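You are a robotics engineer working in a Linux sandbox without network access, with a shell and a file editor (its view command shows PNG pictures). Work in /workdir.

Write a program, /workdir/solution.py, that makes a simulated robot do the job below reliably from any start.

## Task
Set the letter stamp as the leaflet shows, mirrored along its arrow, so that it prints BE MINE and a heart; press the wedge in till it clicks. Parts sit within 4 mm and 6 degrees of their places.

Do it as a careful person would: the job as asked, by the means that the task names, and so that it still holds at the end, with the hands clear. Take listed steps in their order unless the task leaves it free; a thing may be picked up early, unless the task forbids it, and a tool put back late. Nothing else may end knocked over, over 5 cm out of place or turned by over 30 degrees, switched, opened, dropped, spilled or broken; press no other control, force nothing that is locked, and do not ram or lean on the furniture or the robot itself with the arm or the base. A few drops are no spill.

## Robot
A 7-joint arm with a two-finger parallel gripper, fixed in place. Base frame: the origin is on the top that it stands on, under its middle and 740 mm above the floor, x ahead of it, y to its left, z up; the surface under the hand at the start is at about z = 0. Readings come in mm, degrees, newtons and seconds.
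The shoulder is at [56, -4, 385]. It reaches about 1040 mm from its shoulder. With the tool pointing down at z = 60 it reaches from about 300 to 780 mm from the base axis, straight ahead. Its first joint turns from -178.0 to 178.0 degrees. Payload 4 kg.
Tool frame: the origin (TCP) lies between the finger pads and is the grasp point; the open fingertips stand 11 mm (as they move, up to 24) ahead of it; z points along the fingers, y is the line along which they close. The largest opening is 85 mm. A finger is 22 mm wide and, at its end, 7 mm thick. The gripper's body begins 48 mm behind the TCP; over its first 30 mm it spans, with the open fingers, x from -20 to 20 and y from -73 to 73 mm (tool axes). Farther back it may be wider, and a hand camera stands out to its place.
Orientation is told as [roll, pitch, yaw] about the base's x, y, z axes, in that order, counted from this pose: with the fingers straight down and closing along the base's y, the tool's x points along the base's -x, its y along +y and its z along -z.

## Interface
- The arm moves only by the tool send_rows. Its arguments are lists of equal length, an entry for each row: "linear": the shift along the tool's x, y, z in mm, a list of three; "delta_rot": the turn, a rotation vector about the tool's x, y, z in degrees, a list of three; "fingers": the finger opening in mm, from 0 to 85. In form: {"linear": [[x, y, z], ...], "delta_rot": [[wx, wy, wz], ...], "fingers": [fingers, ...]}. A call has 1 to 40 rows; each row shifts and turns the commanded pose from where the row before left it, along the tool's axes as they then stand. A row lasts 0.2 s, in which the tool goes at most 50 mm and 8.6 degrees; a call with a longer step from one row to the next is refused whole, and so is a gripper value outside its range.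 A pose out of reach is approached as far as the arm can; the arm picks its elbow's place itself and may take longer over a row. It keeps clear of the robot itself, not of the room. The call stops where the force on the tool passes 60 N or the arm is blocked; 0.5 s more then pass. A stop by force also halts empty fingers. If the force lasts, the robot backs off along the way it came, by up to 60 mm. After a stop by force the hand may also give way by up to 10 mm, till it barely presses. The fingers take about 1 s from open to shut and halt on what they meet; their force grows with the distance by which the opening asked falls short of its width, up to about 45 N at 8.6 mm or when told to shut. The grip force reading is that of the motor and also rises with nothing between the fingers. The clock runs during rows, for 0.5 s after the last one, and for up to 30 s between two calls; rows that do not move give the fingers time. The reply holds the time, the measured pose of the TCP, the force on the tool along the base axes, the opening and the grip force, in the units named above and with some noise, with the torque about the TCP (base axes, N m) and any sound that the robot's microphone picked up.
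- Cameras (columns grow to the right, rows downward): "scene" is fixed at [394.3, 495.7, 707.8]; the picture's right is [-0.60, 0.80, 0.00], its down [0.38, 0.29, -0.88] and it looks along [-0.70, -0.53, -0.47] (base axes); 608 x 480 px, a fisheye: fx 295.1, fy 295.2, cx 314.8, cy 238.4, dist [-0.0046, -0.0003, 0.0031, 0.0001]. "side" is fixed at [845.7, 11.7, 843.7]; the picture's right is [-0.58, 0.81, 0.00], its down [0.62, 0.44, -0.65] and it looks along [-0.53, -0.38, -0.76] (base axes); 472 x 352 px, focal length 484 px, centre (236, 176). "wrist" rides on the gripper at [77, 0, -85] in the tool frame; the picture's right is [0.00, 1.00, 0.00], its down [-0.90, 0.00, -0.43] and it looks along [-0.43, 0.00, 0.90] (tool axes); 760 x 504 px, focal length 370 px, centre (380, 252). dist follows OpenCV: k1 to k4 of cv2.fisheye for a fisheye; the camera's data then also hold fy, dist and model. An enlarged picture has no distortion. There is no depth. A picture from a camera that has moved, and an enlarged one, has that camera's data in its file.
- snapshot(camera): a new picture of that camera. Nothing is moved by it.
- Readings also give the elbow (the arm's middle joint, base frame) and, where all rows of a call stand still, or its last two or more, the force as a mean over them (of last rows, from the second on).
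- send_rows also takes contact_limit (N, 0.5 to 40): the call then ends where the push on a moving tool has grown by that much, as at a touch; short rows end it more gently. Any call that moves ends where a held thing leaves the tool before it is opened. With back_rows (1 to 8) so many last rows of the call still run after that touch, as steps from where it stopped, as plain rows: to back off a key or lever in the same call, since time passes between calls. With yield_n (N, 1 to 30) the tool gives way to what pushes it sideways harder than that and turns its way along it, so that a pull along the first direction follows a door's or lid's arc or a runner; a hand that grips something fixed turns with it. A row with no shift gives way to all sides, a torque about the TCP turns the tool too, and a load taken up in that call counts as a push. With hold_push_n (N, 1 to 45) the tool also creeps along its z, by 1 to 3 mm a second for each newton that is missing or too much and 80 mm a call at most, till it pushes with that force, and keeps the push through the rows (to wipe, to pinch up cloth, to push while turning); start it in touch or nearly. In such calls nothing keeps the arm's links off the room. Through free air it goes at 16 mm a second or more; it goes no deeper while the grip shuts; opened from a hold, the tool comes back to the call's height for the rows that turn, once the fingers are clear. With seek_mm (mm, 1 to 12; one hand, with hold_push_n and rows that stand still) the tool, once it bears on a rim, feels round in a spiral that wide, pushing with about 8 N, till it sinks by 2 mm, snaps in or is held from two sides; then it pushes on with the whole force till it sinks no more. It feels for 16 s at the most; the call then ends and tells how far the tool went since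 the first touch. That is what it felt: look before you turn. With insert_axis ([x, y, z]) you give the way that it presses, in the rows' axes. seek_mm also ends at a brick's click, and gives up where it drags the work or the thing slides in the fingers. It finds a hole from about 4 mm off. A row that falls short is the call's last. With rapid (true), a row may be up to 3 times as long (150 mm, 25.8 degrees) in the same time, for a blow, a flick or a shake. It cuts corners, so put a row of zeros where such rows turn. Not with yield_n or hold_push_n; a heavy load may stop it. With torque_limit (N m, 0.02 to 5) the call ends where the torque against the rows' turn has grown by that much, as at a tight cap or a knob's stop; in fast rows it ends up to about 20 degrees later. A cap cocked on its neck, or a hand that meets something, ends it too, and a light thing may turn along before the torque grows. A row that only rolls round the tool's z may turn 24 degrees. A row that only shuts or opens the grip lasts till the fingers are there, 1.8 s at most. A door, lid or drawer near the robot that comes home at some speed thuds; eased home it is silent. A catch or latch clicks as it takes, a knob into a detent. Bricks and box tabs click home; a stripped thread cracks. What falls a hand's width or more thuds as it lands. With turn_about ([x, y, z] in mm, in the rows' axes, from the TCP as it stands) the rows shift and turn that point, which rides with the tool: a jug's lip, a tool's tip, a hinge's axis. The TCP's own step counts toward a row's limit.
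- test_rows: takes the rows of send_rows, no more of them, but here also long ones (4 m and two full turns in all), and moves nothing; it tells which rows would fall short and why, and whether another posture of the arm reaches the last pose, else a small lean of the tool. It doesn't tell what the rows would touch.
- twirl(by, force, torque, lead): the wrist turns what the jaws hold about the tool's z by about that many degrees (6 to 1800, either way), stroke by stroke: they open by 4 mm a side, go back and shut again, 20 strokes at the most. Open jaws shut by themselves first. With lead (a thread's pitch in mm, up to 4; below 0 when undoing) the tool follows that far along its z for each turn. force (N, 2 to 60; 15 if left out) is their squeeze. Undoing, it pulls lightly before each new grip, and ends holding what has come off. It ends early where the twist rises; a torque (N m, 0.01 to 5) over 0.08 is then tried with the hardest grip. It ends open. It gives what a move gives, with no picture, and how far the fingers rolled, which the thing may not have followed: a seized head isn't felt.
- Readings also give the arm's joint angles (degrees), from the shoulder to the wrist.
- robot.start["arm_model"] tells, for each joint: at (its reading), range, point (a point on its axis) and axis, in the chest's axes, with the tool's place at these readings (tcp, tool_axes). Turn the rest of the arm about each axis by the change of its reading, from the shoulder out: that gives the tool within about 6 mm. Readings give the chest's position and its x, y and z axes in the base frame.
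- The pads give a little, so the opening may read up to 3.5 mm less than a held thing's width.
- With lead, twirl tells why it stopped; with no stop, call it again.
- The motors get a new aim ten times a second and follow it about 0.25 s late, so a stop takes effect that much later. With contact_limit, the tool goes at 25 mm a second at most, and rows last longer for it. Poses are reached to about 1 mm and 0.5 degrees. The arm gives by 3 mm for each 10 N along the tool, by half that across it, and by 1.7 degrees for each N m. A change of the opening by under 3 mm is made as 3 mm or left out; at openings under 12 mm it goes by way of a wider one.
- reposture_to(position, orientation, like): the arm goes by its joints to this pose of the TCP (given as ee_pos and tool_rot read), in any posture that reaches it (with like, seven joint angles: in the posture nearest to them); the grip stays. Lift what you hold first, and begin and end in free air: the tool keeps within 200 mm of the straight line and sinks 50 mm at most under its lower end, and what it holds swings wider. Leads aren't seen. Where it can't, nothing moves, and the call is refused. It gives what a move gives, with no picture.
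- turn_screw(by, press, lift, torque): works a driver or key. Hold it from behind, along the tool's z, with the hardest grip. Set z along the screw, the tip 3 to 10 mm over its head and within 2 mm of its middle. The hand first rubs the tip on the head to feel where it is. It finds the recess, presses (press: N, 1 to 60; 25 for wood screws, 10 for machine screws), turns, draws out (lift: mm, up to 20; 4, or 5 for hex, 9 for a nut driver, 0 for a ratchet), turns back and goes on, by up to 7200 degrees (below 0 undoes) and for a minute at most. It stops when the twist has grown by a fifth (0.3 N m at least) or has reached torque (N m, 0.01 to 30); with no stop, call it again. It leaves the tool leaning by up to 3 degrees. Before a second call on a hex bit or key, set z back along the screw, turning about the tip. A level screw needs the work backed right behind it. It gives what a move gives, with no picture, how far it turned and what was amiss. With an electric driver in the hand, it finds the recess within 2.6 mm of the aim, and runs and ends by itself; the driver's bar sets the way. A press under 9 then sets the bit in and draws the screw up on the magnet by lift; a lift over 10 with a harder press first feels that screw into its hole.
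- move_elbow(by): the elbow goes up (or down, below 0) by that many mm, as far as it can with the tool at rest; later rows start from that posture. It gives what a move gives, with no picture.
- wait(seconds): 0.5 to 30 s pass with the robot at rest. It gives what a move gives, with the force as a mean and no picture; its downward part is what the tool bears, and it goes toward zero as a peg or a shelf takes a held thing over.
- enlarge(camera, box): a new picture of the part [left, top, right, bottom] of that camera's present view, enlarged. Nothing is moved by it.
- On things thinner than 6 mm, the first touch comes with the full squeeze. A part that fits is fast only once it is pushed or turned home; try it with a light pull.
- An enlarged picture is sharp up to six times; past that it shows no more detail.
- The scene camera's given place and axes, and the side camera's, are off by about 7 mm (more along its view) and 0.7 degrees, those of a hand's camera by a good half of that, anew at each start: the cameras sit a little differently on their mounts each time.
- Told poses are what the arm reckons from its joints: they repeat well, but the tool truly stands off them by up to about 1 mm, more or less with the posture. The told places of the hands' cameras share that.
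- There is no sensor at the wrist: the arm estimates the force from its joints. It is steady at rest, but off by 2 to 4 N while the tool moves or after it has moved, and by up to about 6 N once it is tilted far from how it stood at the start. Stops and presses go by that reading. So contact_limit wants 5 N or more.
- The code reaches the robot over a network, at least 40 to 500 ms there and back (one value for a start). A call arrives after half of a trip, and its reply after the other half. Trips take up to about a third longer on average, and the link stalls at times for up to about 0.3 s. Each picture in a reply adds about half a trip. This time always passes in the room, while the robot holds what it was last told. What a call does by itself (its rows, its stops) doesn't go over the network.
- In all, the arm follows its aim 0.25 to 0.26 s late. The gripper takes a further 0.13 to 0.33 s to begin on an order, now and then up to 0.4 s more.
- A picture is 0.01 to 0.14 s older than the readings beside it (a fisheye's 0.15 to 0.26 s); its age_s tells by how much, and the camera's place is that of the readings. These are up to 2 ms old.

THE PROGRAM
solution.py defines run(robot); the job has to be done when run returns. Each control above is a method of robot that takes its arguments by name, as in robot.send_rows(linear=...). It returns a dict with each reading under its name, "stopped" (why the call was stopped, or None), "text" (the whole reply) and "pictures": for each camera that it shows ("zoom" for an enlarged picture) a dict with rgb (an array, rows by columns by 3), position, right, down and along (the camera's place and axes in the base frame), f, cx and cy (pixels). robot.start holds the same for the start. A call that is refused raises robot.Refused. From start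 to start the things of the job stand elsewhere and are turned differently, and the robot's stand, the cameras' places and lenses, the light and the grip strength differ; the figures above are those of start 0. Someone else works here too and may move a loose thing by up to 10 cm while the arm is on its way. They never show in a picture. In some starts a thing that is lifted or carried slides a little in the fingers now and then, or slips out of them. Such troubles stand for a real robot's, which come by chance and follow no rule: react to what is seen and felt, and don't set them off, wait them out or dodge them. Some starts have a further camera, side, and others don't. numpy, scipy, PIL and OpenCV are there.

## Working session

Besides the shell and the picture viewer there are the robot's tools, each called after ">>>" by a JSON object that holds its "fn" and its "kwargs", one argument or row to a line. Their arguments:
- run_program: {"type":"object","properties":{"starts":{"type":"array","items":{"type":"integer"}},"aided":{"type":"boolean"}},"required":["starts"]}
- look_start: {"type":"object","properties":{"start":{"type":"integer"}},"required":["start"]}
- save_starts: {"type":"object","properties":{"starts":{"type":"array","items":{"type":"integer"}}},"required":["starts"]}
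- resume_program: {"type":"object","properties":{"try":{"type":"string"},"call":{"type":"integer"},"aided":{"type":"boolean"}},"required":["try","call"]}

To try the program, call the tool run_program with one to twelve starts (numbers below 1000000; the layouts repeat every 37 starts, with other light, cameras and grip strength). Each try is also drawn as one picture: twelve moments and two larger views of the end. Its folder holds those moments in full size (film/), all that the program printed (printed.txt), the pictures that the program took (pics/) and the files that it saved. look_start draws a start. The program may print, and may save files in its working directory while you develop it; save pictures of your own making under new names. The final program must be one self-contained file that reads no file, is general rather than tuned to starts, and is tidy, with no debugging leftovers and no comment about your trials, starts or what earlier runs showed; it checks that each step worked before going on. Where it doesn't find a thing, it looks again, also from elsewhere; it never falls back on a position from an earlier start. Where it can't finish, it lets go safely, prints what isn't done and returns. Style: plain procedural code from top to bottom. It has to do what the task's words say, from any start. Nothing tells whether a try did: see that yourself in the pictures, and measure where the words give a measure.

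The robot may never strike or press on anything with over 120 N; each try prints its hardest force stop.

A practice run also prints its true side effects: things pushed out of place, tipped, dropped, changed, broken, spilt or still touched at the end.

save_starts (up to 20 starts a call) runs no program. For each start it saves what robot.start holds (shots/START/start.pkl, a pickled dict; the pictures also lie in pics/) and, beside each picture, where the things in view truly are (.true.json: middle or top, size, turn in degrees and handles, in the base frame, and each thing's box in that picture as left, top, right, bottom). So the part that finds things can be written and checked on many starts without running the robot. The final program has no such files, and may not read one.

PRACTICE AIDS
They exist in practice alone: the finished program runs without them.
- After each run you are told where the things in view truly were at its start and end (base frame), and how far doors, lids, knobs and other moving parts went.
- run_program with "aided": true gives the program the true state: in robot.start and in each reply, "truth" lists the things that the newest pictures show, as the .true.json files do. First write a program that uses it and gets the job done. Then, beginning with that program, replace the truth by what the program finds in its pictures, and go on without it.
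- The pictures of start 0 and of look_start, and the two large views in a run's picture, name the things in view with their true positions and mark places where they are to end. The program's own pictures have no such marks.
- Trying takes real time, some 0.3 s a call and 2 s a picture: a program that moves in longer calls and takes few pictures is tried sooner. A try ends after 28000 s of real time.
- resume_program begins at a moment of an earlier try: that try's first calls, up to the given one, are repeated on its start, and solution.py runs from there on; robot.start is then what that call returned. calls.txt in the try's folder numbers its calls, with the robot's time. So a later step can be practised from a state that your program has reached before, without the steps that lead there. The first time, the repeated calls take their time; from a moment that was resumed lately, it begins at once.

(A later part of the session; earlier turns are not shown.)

View /workdir/runs/049_start37010/film.png

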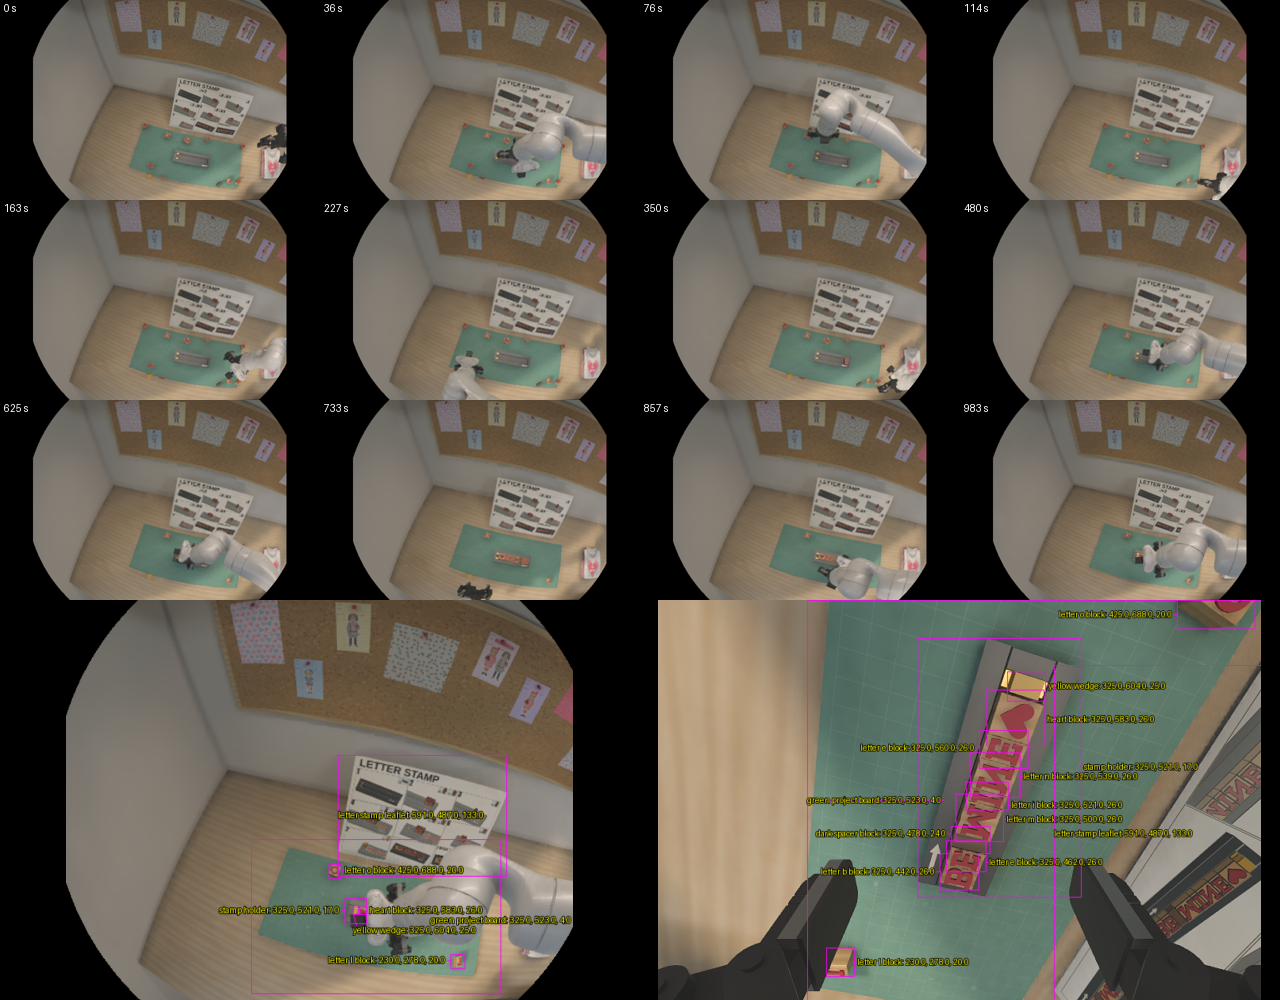

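>>> {"fn": "run_program", "kwargs": {
  "starts": [37014,37016,37017,37019,37020,37023,37029,37031,37033,37034,37036]
}}

```text
start 37014: the program ran to its end; ended at 694 s after 545 calls; force stops 0; side effects: none; picture: runs/050_start37014/film.png
truly, at the start (base frame, mm): letter b block middle [681.0, 389.0, 20.0], turned -133.0 degrees; letter e block middle [547.0, 177.0, 20.0], turned 88.0 degrees; dark spacer block middle [389.0, -89.0, 18.0], turned -73.0 degrees; letter m block middle [549.0, -24.0, 20.0], turned 160.0 degrees; letter i block middle [403.0, 154.0, 12.0], turned -51.0 degrees; letter n block middle [590.0, 317.0, 20.0], turned -23.0 degrees; letter e block middle [713.0, 63.0, 20.0], turned -54.0 degrees; heart block middle [451.0, 105.0, 20.0], turned -8.0 degrees; yellow wedge middle [713.0, 419.0, 14.0], turned 16.0 degrees; folded white t-shirt middle [205.0, -307.0, 31.0], turned -134.0 degrees; folded pink t-shirt middle [210.0, -306.0, 10.0], turned -136.0 degrees; letter stamp leaflet middle [781.0, -53.0, 133.0], turned -135.0 degrees; letter l block middle [359.0, 34.0, 20.0], turned -123.0 degrees
truly, at the end (base frame, mm): letter b block middle [542.0, 83.0, 26.0], turned -135.0 degrees; letter e block middle [556.0, 96.0, 26.0], turned -135.0 degrees; dark spacer block middle [568.0, 107.0, 24.0], turned 45.0 degrees; letter m block middle [583.0, 124.0, 26.0], turned -135.0 degrees; letter i block middle [598.0, 139.0, 26.0], turned 45.0 degrees; letter n block middle [611.0, 151.0, 26.0], turned -135.0 degrees; letter e block middle [626.0, 165.0, 26.0], turned -135.0 degrees; heart block middle [642.0, 182.0, 26.0], turned -135.0 degrees; yellow wedge middle [657.0, 197.0, 25.0], turned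 45.0 degrees; stamp holder middle [598.0, 138.0, 17.0], turned -135.0 degrees; green project board middle [600.0, 140.0, 4.0], turned -135.0 degrees; letter o block middle [787.0, 186.0, 20.0], turned -145.0 degrees; letter l block middle [359.0, 34.0, 20.0], turned -123.0 degrees; letter stamp leaflet middle [781.0, -53.0, 133.0], turned -135.0 degrees
The stamp is set, and its wedge has clicked home.

start 37016: the program ran to its end; ended at 905 s after 663 calls; force stops 0; side effects: none; picture: runs/050_start37016/film.png
truly, at the start (base frame, mm): letter b block middle [425.0, -743.0, 11.0], turned -126.0 degrees; letter e block middle [113.0, -334.0, 20.0], turned -83.0 degrees; dark spacer block middle [-3.0, -248.0, 18.0], turned -111.0 degrees; letter m block middle [86.0, -602.0, 20.0], turned -52.0 degrees; letter i block middle [339.0, -546.0, 20.0], turned -149.0 degrees; letter n block middle [333.0, -756.0, 20.0], turned 21.0 degrees; letter e block middle [151.0, -650.0, 20.0], turned -152.0 degrees; heart block middle [-120.0, -405.0, 20.0], turned 11.0 degrees; yellow wedge middle [247.0, -545.0, 14.0], turned 165.0 degrees; stamp holder middle [139.0, -528.0, 17.0], turned 135.0 degrees; green project board middle [140.0, -529.0, 4.0], turned 135.0 degrees; letter l block middle [34.0, -288.0, 20.0], turned 147.0 degrees; letter stamp leaflet middle [-21.0, -746.0, 133.0], turned 134.0 degrees; letter o block middle [186.0, -716.0, 20.0], turned 125.0 degrees
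truly, at the end (base frame, mm): letter b block middle [83.0, -472.0, 26.0], turned 135.0 degrees; letter e block middle [166.0, -555.0, 26.0], turned 135.0 degrees; dark spacer block middle [108.0, -497.0, 24.0], turned -45.0 degrees; letter m block middle [124.0, -513.0, 26.0], turned 135.0 degrees; letter i block middle [139.0, -527.0, 26.0], turned -45.0 degrees; letter n block middle [151.0, -540.0, 26.0], turned 135.0 degrees; letter e block middle [97.0, -486.0, 26.0], turned 135.0 degrees; heart block middle [182.0, -571.0, 26.0], turned 135.0 degrees; yellow wedge middle [198.0, -587.0, 25.0], turned 135.0 degrees; stamp holder middle [139.0, -528.0, 17.0], turned 135.0 degrees; green project board middle [140.0, -529.0, 4.0], turned 135.0 degrees; letter o block middle [186.0, -716.0, 20.0], turned 125.0 degrees; letter l block middle [34.0, -288.0, 20.0], turned 147.0 degrees; letter stamp leaflet middle [-21.0, -746.0, 133.0], turned 134.0 degrees
The stamp is set, and its wedge has clicked home.

start 37017: the program ran to its end; ended at 1163 s after 670 calls; force stops 0; side effects: none; picture: runs/050_start37017/film.png
truly, at the start (base frame, mm): letter b block middle [517.0, 306.0, 20.0], turned -59.0 degrees; letter e block middle [315.0, 102.0, 20.0], turned 143.0 degrees; dark spacer block middle [309.0, 15.0, 18.0], turned -161.0 degrees; letter m block middle [419.0, -74.0, 20.0], turned -18.0 degrees; letter i block middle [453.0, 207.0, 20.0], turned -9.0 degrees; letter n block middle [358.0, 130.0, 20.0], turned 6.0 degrees; letter e block middle [489.0, -11.0, 20.0], turned -74.0 degrees; heart block middle [289.0, -175.0, 20.0], turned -132.0 degrees; yellow wedge middle [533.0, 257.0, 14.0], turned -158.0 degrees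; stamp holder middle [457.0, 68.0, 17.0], turned -135.0 degrees; green project board middle [458.0, 69.0, 4.0], turned -135.0 degrees; letter o block middle [646.0, 115.0, 20.0], turned -145.0 degrees; letter stamp leaflet middle [627.0, -141.0, 133.0], turned -135.0 degrees
truly, at the end (base frame, mm): letter b block middle [401.0, 12.0, 26.0], turned -135.0 degrees; letter e block middle [485.0, 96.0, 26.0], turned -135.0 degrees; dark spacer block middle [426.0, 37.0, 24.0], turned -135.0 degrees; letter m block middle [442.0, 53.0, 26.0], turned -135.0 degrees; letter i block middle [457.0, 68.0, 26.0], turned 45.0 degrees; letter n block middle [469.0, 80.0, 26.0], turned -135.0 degrees; letter e block middle [415.0, 26.0, 26.0], turned -135.0 degrees; heart block middle [501.0, 112.0, 26.0], turned -135.0 degrees; yellow wedge middle [516.0, 127.0, 25.0], turned -135.0 degrees; stamp holder middle [457.0, 68.0, 17.0], turned -135.0 degrees; green project board middle [458.0, 69.0, 4.0], turned -135.0 degrees; letter o block middle [646.0, 115.0, 20.0], turned -145.0 degrees; letter l block middle [218.0, -37.0, 20.0], turned -123.0 degrees; letter stamp leaflet middle [627.0, -141.0, 133.0], turned -135.0 degrees
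The stamp is set, and its wedge has clicked home.

start 37019: the program ran to its end; ended at 787 s after 615 calls; force stops 0; side effects: none; picture: runs/050_start37019/film.png
truly, at the start (base frame, mm): letter b block middle [396.0, -37.0, 20.0], turned 117.0 degrees; letter e block middle [491.0, -214.0, 20.0], turned 140.0 degrees; dark spacer block middle [543.0, -290.0, 16.0], turned 127.0 degrees; letter m block middle [694.0, -46.0, 20.0], turned -166.0 degrees; letter i block middle [296.0, 187.0, 20.0], turned -32.0 degrees; letter n block middle [410.0, 260.0, 17.0], turned -57.0 degrees; letter e block middle [363.0, 60.0, 20.0], turned -176.0 degrees; heart block middle [757.0, -209.0, 20.0], turned -171.0 degrees; yellow wedge middle [435.0, -197.0, 6.0], turned 34.0 degrees; stamp holder middle [498.0, -38.0, 17.0], turned -45.0 degrees; green project board middle [496.0, -37.0, 4.0], turned -45.0 degrees; letter stamp leaflet middle [682.0, 149.0, 133.0], turned -45.0 degrees; letter l block middle [602.0, -277.0, 20.0], turned -33.0 degrees; letter o block middle [450.0, 151.0, 20.0], turned -55.0 degrees
truly, at the end (base frame, mm): letter b block middle [554.0, -94.0, 26.0], turned -45.0 degrees; letter e block middle [470.0, -11.0, 26.0], turned -45.0 degrees; dark spacer block middle [529.0, -69.0, 24.0], turned -45.0 degrees; letter m block middle [513.0, -53.0, 26.0], turned -45.0 degrees; letter i block middle [498.0, -39.0, 26.0], turned 135.0 degrees; letter n block middle [485.0, -26.0, 26.0], turned -45.0 degrees; letter e block middle [540.0, -80.0, 26.0], turned -45.0 degrees; heart block middle [454.0, 5.0, 26.0], turned -45.0 degrees; yellow wedge middle [439.0, 21.0, 25.0], turned 135.0 degrees; stamp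 holder middle [498.0, -38.0, 17.0], turned -45.0 degrees; green project board middle [497.0, -37.0, 4.0], turned -45.0 degrees; letter o block middle [451.0, 151.0, 20.0], turned -55.0 degrees; letter l block middle [603.0, -277.0, 20.0], turned -33.0 degrees; letter stamp leaflet middle [682.0, 149.0, 133.0], turned -45.0 degrees
The stamp is set, and its wedge has clicked home.

start 37020: the program ran to its end; ended at 1194 s after 715 calls; force stops 0; side effects: none; picture: runs/050_start37020/film.png
truly, at the start (base frame, mm): letter b block middle [631.0, 377.0, 12.0], turned -131.0 degrees; letter e block middle [429.0, 250.0, 17.0], turned 51.0 degrees; dark spacer block middle [359.0, 85.0, 18.0], turned -70.0 degrees; letter m block middle [395.0, -173.0, 20.0], turned 49.0 degrees; letter i block middle [693.0, 240.0, 20.0], turned 25.0 degrees; letter n block middle [670.0, 185.0, 20.0], turned 58.0 degrees; letter e block middle [590.0, 96.0, 20.0], turned 134.0 degrees; heart block middle [177.0, -71.0, 20.0], turned -97.0 degrees; yellow wedge middle [723.0, 196.0, 14.0], turned 69.0 degrees; letter stamp leaflet middle [627.0, -138.0, 133.0], turned -137.0 degrees; stamp holder middle [457.0, 68.0, 17.0], turned -135.0 degrees; green project board middle [458.0, 69.0, 4.0], turned -135.0 degrees
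truly, at the end (base frame, mm): letter b block middle [401.0, 12.0, 26.0], turned -135.0 degrees; letter e block middle [484.0, 95.0, 26.0], turned -135.0 degrees; dark spacer block middle [426.0, 37.0, 24.0], turned 45.0 degrees; letter m block middle [442.0, 53.0, 26.0], turned -135.0 degrees; letter i block middle [457.0, 68.0, 26.0], turned 45.0 degrees; letter n block middle [470.0, 80.0, 26.0], turned -135.0 degrees; letter e block middle [415.0, 25.0, 26.0], turned -135.0 degrees; heart block middle [501.0, 111.0, 26.0], turned -135.0 degrees; yellow wedge middle [516.0, 127.0, 25.0], turned 45.0 degrees; stamp holder middle [457.0, 68.0, 17.0], turned -135.0 degrees; green project board middle [458.0, 69.0, 4.0], turned -135.0 degrees; letter o block middle [646.0, 115.0, 20.0], turned -145.0 degrees; letter l block middle [218.0, -37.0, 20.0], turned -123.0 degrees; letter stamp leaflet middle [627.0, -138.0, 133.0], turned -137.0 degrees
Setback: the heart is no longer where it was
The stamp is set, and its wedge has clicked home.

start 37023: the program ran to its end; ended at 980 s after 682 calls; force stops 0; side effects: none; picture: runs/050_start37023/film.png
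truly, at the start (base frame, mm): letter b block middle [241.0, 756.0, 16.0], turned 168.0 degrees; letter e block middle [278.0, 188.0, 20.0], turned 87.0 degrees; dark spacer block middle [345.0, 181.0, 18.0], turned -27.0 degrees; letter m block middle [450.0, 360.0, 20.0], turned 101.0 degrees; letter i block middle [170.0, 481.0, 6.0], turned 164.0 degrees; letter n block middle [224.0, 684.0, 20.0], turned 154.0 degrees; letter e block middle [434.0, 484.0, 20.0], turned 22.0 degrees; heart block middle [197.0, 271.0, 20.0], turned 45.0 degrees; yellow wedge middle [165.0, 667.0, 6.0], turned 110.0 degrees; stamp holder middle [325.0, 421.0, 17.0], turned -90.0 degrees; green project board middle [325.0, 423.0, 4.0], turned -90.0 degrees; letter l block middle [230.0, 178.0, 20.0], turned -78.0 degrees; letter o block middle [425.0, 588.0, 20.0], turned -100.0 degrees
truly, at the end (base frame, mm): letter b block middle [325.0, 342.0, 26.0], turned -90.0 degrees; letter e block middle [325.0, 460.0, 26.0], turned -90.0 degrees; dark spacer block middle [325.0, 378.0, 24.0], turned 90.0 degrees; letter m block middle [325.0, 400.0, 26.0], turned -90.0 degrees; letter i block middle [325.0, 421.0, 26.0], turned -90.0 degrees; letter n block middle [325.0, 439.0, 26.0], turned -90.0 degrees; letter e block middle [325.0, 362.0, 26.0], turned -90.0 degrees; heart block middle [325.0, 483.0, 26.0], turned -90.0 degrees; yellow wedge middle [325.0, 505.0, 25.0], turned 90.0 degrees; stamp holder middle [325.0, 421.0, 17.0], turned -90.0 degrees; green project board middle [325.0, 423.0, 4.0], turned -90.0 degrees; letter o block middle [425.0, 588.0, 20.0], turned -100.0 degrees; letter stamp leaflet middle [588.0, 387.0, 133.0], turned -90.0 degrees; letter l block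 middle [230.0, 178.0, 20.0], turned -78.0 degrees
The stamp is set, and its wedge has clicked home.

start 37029: the program ran to its end; ended at 814 s after 583 calls; force stops 0; side effects: none; picture: runs/050_start37029/film.png
truly, at the start (base frame, mm): letter b block middle [625.0, 369.0, 17.0], turned -84.0 degrees; letter e block middle [436.0, 146.0, 20.0], turned 177.0 degrees; dark spacer block middle [332.0, 118.0, 18.0], turned 162.0 degrees; letter m block middle [422.0, -108.0, 20.0], turned 130.0 degrees; letter i block middle [727.0, 218.0, 20.0], turned -129.0 degrees; letter n block middle [694.0, 279.0, 20.0], turned -168.0 degrees; letter e block middle [511.0, 18.0, 20.0], turned 174.0 degrees; heart block middle [373.0, -200.0, 20.0], turned -52.0 degrees; yellow wedge middle [446.0, 238.0, 14.0], turned -19.0 degrees; stamp holder middle [457.0, 68.0, 17.0], turned -135.0 degrees; green project board middle [458.0, 69.0, 4.0], turned -135.0 degrees; letter stamp leaflet middle [616.0, -150.0, 133.0], turned -137.0 degrees; letter o block middle [646.0, 115.0, 20.0], turned -145.0 degrees; letter l block middle [218.0, -37.0, 20.0], turned -123.0 degrees
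truly, at the end (base frame, mm): letter b block middle [401.0, 12.0, 26.0], turned -135.0 degrees; letter e block middle [484.0, 95.0, 26.0], turned -135.0 degrees; dark spacer block middle [426.0, 37.0, 24.0], turned -135.0 degrees; letter m block middle [442.0, 53.0, 26.0], turned -135.0 degrees; letter i block middle [457.0, 68.0, 26.0], turned -135.0 degrees; letter n block middle [469.0, 80.0, 26.0], turned -135.0 degrees; letter e block middle [415.0, 25.0, 26.0], turned -135.0 degrees; heart block middle [501.0, 111.0, 26.0], turned -135.0 degrees; yellow wedge middle [516.0, 127.0, 25.0], turned 45.0 degrees; stamp holder middle [457.0, 68.0, 17.0], turned -135.0 degrees; green project board middle [458.0, 69.0, 4.0], turned -135.0 degrees; letter o block middle [646.0, 115.0, 20.0], turned -145.0 degrees; letter l block middle [218.0, -37.0, 20.0], turned -123.0 degrees; letter stamp leaflet middle [616.0, -150.0, 133.0], turned -137.0 degrees
The stamp is set, and its wedge has clicked home.

start 37031: the program ran to its end; ended at 1248 s after 764 calls; force stops 0; side effects: none; picture: runs/050_start37031/film.png
truly, at the start (base frame, mm): letter b block middle [591.0, 267.0, 20.0], turned 17.0 degrees; letter e block middle [271.0, 50.0, 9.0], turned -87.0 degrees; dark spacer block middle [310.0, -14.0, 18.0], turned 31.0 degrees; letter m block middle [527.0, -67.0, 20.0], turned -141.0 degrees; letter i block middle [565.0, 317.0, 17.0], turned -147.0 degrees; letter n block middle [756.0, 246.0, 16.0], turned -40.0 degrees; letter e block middle [629.0, 175.0, 20.0], turned 63.0 degrees; heart block middle [422.0, 119.0, 20.0], turned -135.0 degrees; yellow wedge middle [660.0, 240.0, 14.0], turned -8.0 degrees
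truly, at the end (base frame, mm): letter b block middle [437.0, -24.0, 26.0], turned -135.0 degrees; letter e block middle [519.0, 60.0, 26.0], turned -135.0 degrees; dark spacer block middle [462.0, 1.0, 24.0], turned 45.0 degrees; letter m block middle [477.0, 17.0, 26.0], turned -135.0 degrees; letter i block middle [492.0, 32.0, 26.0], turned -135.0 degrees; letter n block middle [505.0, 44.0, 26.0], turned -135.0 degrees; letter e block middle [450.0, -10.0, 26.0], turned -135.0 degrees; heart block middle [536.0, 76.0, 26.0], turned -135.0 degrees; yellow wedge middle [551.0, 91.0, 25.0], turned 45.0 degrees; stamp holder middle [492.0, 32.0, 17.0], turned -135.0 degrees; green project board middle [494.0, 34.0, 4.0], turned -135.0 degrees; letter o block middle [681.0, 80.0, 20.0], turned -145.0 degrees; letter stamp leaflet middle [600.0, -231.0, 133.0], turned -136.0 degrees; letter l block middle [253.0, -72.0, 20.0], turned -123.0 degrees
The stamp is set, and its wedge has clicked home.

start 37033: the program ran to its end; ended at 1079 s after 659 calls; force stops 0; side effects: none; picture: runs/050_start37033/film.png
truly, at the start (base frame, mm): letter b block middle [289.0, 195.0, 20.0], turned 20.0 degrees; letter e block middle [552.0, -228.0, 20.0], turned 161.0 degrees; dark spacer block middle [619.0, -317.0, 18.0], turned 114.0 degrees; letter m block middle [674.0, -152.0, 20.0], turned 9.0 degrees; letter i block middle [471.0, -232.0, 12.0], turned -170.0 degrees; letter n block middle [404.0, -35.0, 20.0], turned 115.0 degrees; letter e block middle [342.0, 82.0, 20.0], turned 49.0 degrees; heart block middle [722.0, -204.0, 20.0], turned 37.0 degrees; yellow wedge middle [273.0, 152.0, 14.0], turned -48.0 degrees; stamp holder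 middle [498.0, -38.0, 17.0], turned -45.0 degrees; green project board middle [496.0, -37.0, 4.0], turned -45.0 degrees; letter l block middle [602.0, -277.0, 20.0], turned -33.0 degrees; letter stamp leaflet middle [649.0, 189.0, 133.0], turned -46.0 degrees; letter o block middle [450.0, 151.0, 20.0], turned -55.0 degrees
truly, at the end (base frame, mm): letter b block middle [554.0, -94.0, 26.0], turned -45.0 degrees; letter e block middle [471.0, -11.0, 26.0], turned -45.0 degrees; dark spacer block middle [529.0, -69.0, 24.0], turned -45.0 degrees; letter m block middle [513.0, -53.0, 26.0], turned -45.0 degrees; letter i block middle [498.0, -38.0, 26.0], turned -45.0 degrees; letter n block middle [486.0, -26.0, 26.0], turned -45.0 degrees; letter e block middle [540.0, -80.0, 26.0], turned -45.0 degrees; heart block middle [455.0, 5.0, 26.0], turned -45.0 degrees; yellow wedge middle [439.0, 21.0, 25.0], turned 135.0 degrees; stamp holder middle [498.0, -38.0, 17.0], turned -45.0 degrees; green project board middle [497.0, -37.0, 4.0], turned -45.0 degrees; letter o block middle [451.0, 151.0, 20.0], turned -55.0 degrees; letter l block middle [603.0, -277.0, 20.0], turned -33.0 degrees; letter stamp leaflet middle [649.0, 189.0, 133.0], turned -46.0 degrees
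Setback: the E slipped out of the fingers
Setback: the wedge slipped out of the fingers
The stamp is set, and its wedge has clicked home.

start 37034: the program ran to its end; ended at 856 s after 547 calls; force stops 0; side effects: none; picture: runs/050_start37034/film.png
truly, at the start (base frame, mm): letter b block middle [476.0, 211.0, 20.0], turned 55.0 degrees; letter e block middle [243.0, -60.0, 20.0], turned 8.0 degrees; dark spacer block middle [423.0, 172.0, 18.0], turned -138.0 degrees; letter m block middle [356.0, -43.0, 20.0], turned -145.0 degrees; letter i block middle [595.0, 334.0, 20.0], turned 99.0 degrees; letter n block middle [689.0, 257.0, 20.0], turned 3.0 degrees; letter e block middle [540.0, 52.0, 20.0], turned 144.0 degrees; heart block middle [310.0, -107.0, 20.0], turned -143.0 degrees; yellow wedge middle [421.0, 255.0, 6.0], turned 124.0 degrees; stamp holder middle [492.0, 103.0, 17.0], turned -135.0 degrees; letter stamp leaflet middle [684.0, -67.0, 133.0], turned -136.0 degrees; green project board middle [494.0, 105.0, 4.0], turned -135.0 degrees; letter o block middle [681.0, 150.0, 20.0], turned -145.0 degrees; letter l block middle [253.0, -1.0, 20.0], turned -123.0 degrees
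truly, at the end (base frame, mm): letter b block middle [436.0, 48.0, 26.0], turned -135.0 degrees; letter e block middle [521.0, 131.0, 26.0], turned -135.0 degrees; dark spacer block middle [461.0, 73.0, 24.0], turned -135.0 degrees; letter m block middle [478.0, 88.0, 26.0], turned -135.0 degrees; letter i block middle [493.0, 103.0, 26.0], turned 45.0 degrees; letter n block middle [505.0, 116.0, 26.0], turned -135.0 degrees; letter e block middle [450.0, 61.0, 26.0], turned -135.0 degrees; heart block middle [537.0, 148.0, 26.0], turned -135.0 degrees; yellow wedge middle [551.0, 162.0, 25.0], turned 45.0 degrees; stamp holder middle [492.0, 103.0, 17.0], turned -135.0 degrees; green project board middle [494.0, 105.0, 4.0], turned -135.0 degrees; letter o block middle [681.0, 150.0, 20.0], turned -145.0 degrees; letter l block middle [253.0, -1.0, 20.0], turned -123.0 degrees; letter stamp leaflet middle [684.0, -67.0, 133.0], turned -136.0 degrees
The stamp is set, and its wedge has clicked home.

start 37036: the program ran to its end; ended at 921 s after 693 calls; force stops 0; side effects: none; picture: runs/050_start37036/film.png
truly, at the start (base frame, mm): letter b block middle [462.0, 237.0, 20.0], turned 66.0 degrees; letter e block middle [225.0, 56.0, 12.0], turned -28.0 degrees; dark spacer block middle [257.0, -156.0, 18.0], turned -36.0 degrees; letter m block middle [371.0, -149.0, 20.0], turned 77.0 degrees; letter i block middle [429.0, 171.0, 20.0], turned -153.0 degrees; letter n block middle [721.0, 208.0, 16.0], turned 87.0 degrees; letter e block middle [523.0, -5.0, 20.0], turned 151.0 degrees; heart block middle [286.0, -28.0, 20.0], turned -27.0 degrees; yellow wedge middle [654.0, 249.0, 14.0], turned -11.0 degrees; stamp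 holder middle [422.0, 33.0, 17.0], turned -135.0 degrees; green project board middle [423.0, 34.0, 4.0], turned -135.0 degrees
truly, at the end (base frame, mm): letter b block middle [366.0, -24.0, 26.0], turned -135.0 degrees; letter e block middle [449.0, 59.0, 26.0], turned -135.0 degrees; dark spacer block middle [391.0, 1.0, 24.0], turned 45.0 degrees; letter m block middle [407.0, 18.0, 26.0], turned -135.0 degrees; letter i block middle [422.0, 32.0, 26.0], turned -135.0 degrees; letter n block middle [434.0, 45.0, 26.0], turned -135.0 degrees; letter e block middle [380.0, -10.0, 26.0], turned -135.0 degrees; heart block middle [465.0, 76.0, 26.0], turned -135.0 degrees; yellow wedge middle [481.0, 91.0, 25.0], turned 45.0 degrees; stamp holder middle [422.0, 32.0, 17.0], turned -135.0 degrees; green project board middle [423.0, 34.0, 4.0], turned -135.0 degrees; letter o block middle [610.0, 80.0, 20.0], turned -145.0 degrees; letter stamp leaflet middle [605.0, -164.0, 133.0], turned -135.0 degrees; letter l block middle [182.0, -72.0, 20.0], turned -123.0 degrees
The stamp is set, and its wedge has clicked home.
```

```bash
cd /workdir && md5sum solution.py dev/final_v3.py && cat runs/049_*/printed.txt runs/050_*/printed.txt | sed -E 's/the (B|E|M|I|N|heart|spacer|wedge)( |$)/the X /' | sort | uniq -c; grep -l slipped runs/049_*/printed.txt runs/050_*/printed.txt | wc -l; python3 - <<'E'
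import glob,cv2,numpy as np
ims=[]
for d in sorted(glob.glob('runs/049_*')+glob.glob('runs/050_*')):
    f=sorted(glob.glob(d+'/pics/*_zoom.png'),key=lambda f:int(f.split('/')[-1].split('_')[0]))
    im=cv2.imread(d+'/film.png')[600:,640:]
    im=cv2.resize(im,(384,240),interpolation=cv2.INTER_AREA);cv2.putText(im,d[-5:],(14,232),0,0.6,(255,255,255),2);ims.append(im)
while len(ims)%4: ims.append(ims[0]*0)
cv2.imwrite('/tmp/m.png',np.vstack([np.hstack(ims[i:i+4]) for i in range(0,len(ims),4)]))
E
```

```text
047a8bd841c6a4b52c47a8374deb8001  solution.py
047a8bd841c6a4b52c47a8374deb8001  dev/final_v3.py
      4 Setback: the X is no longer where it was
     14 Setback: the X slipped out of the fingers
      1 Setback: the fingers did not get hold of the X 
     22 The stamp is set, and its wedge has clicked home.
6
```

View /tmp/m.png

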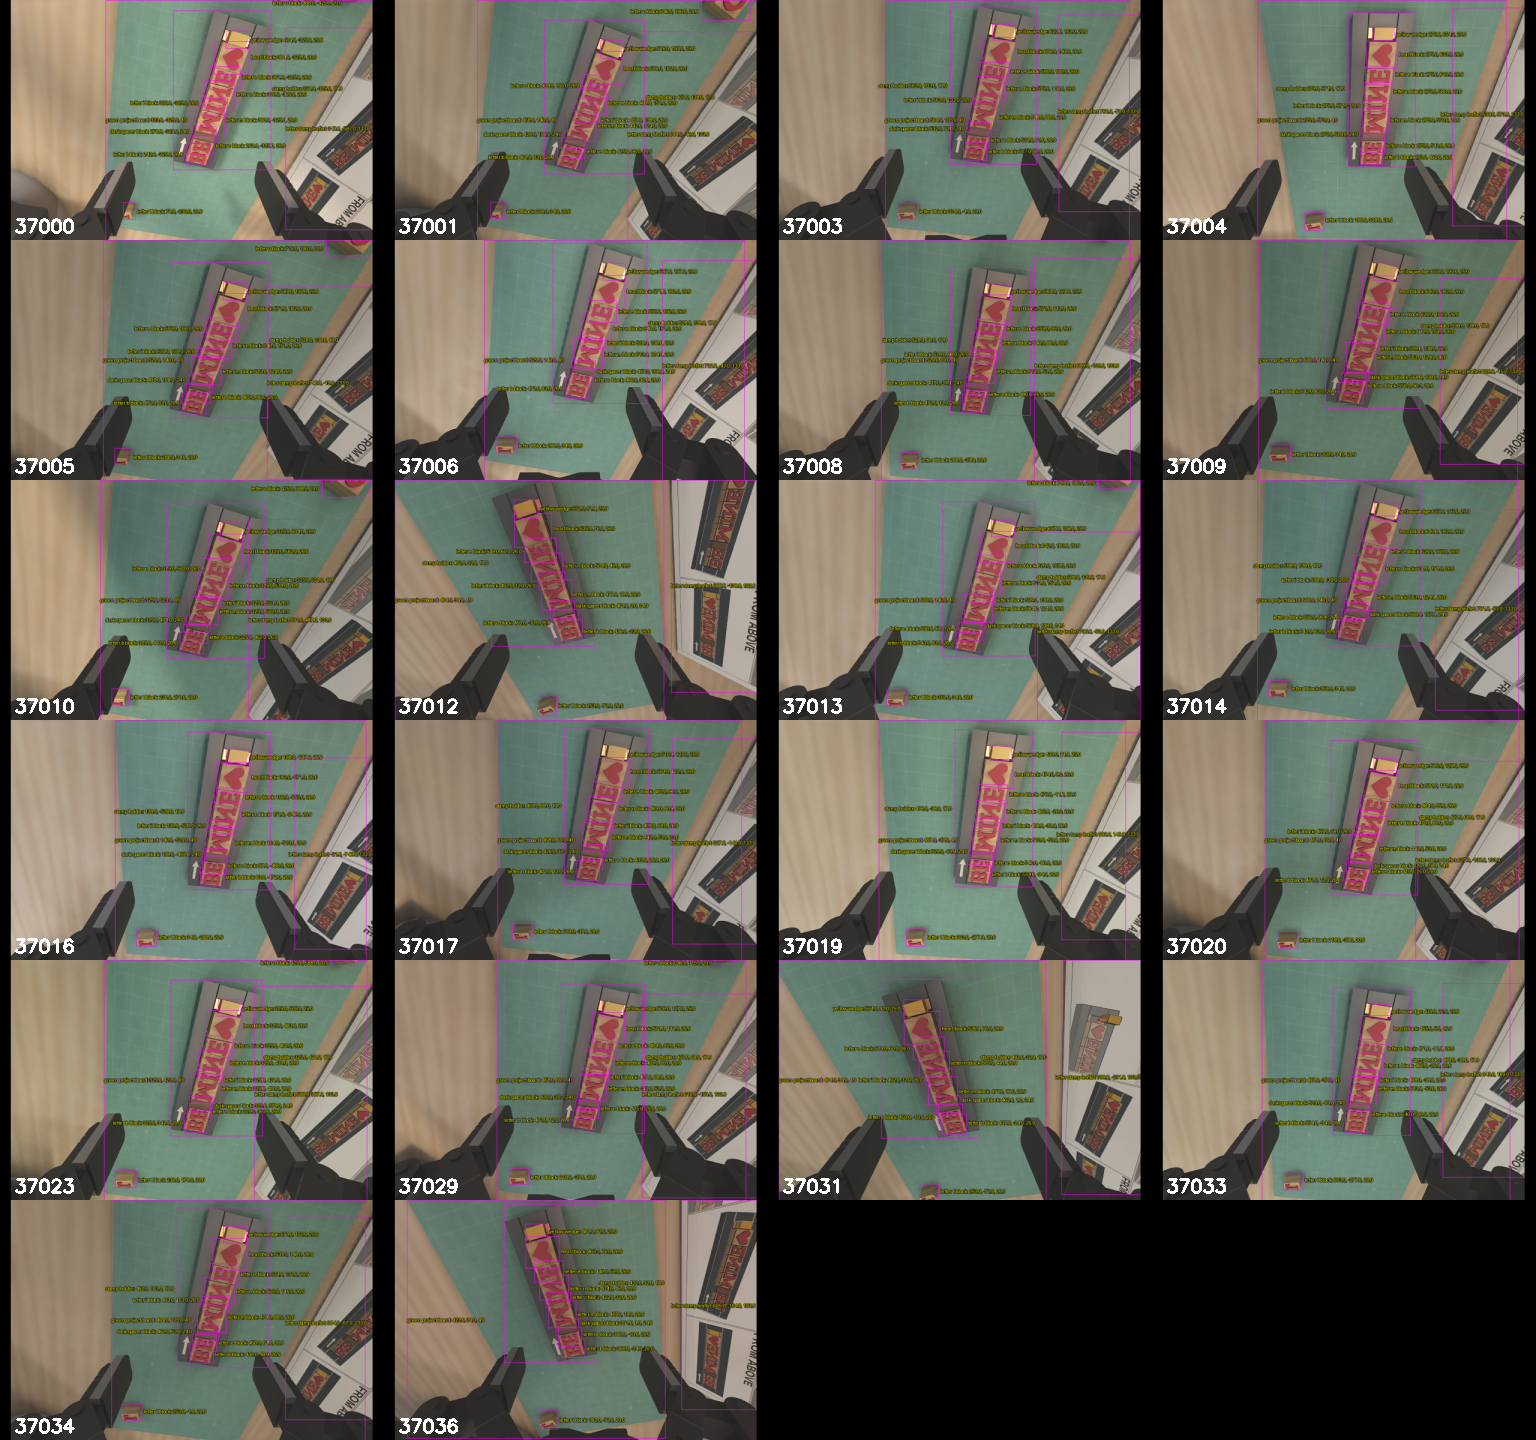

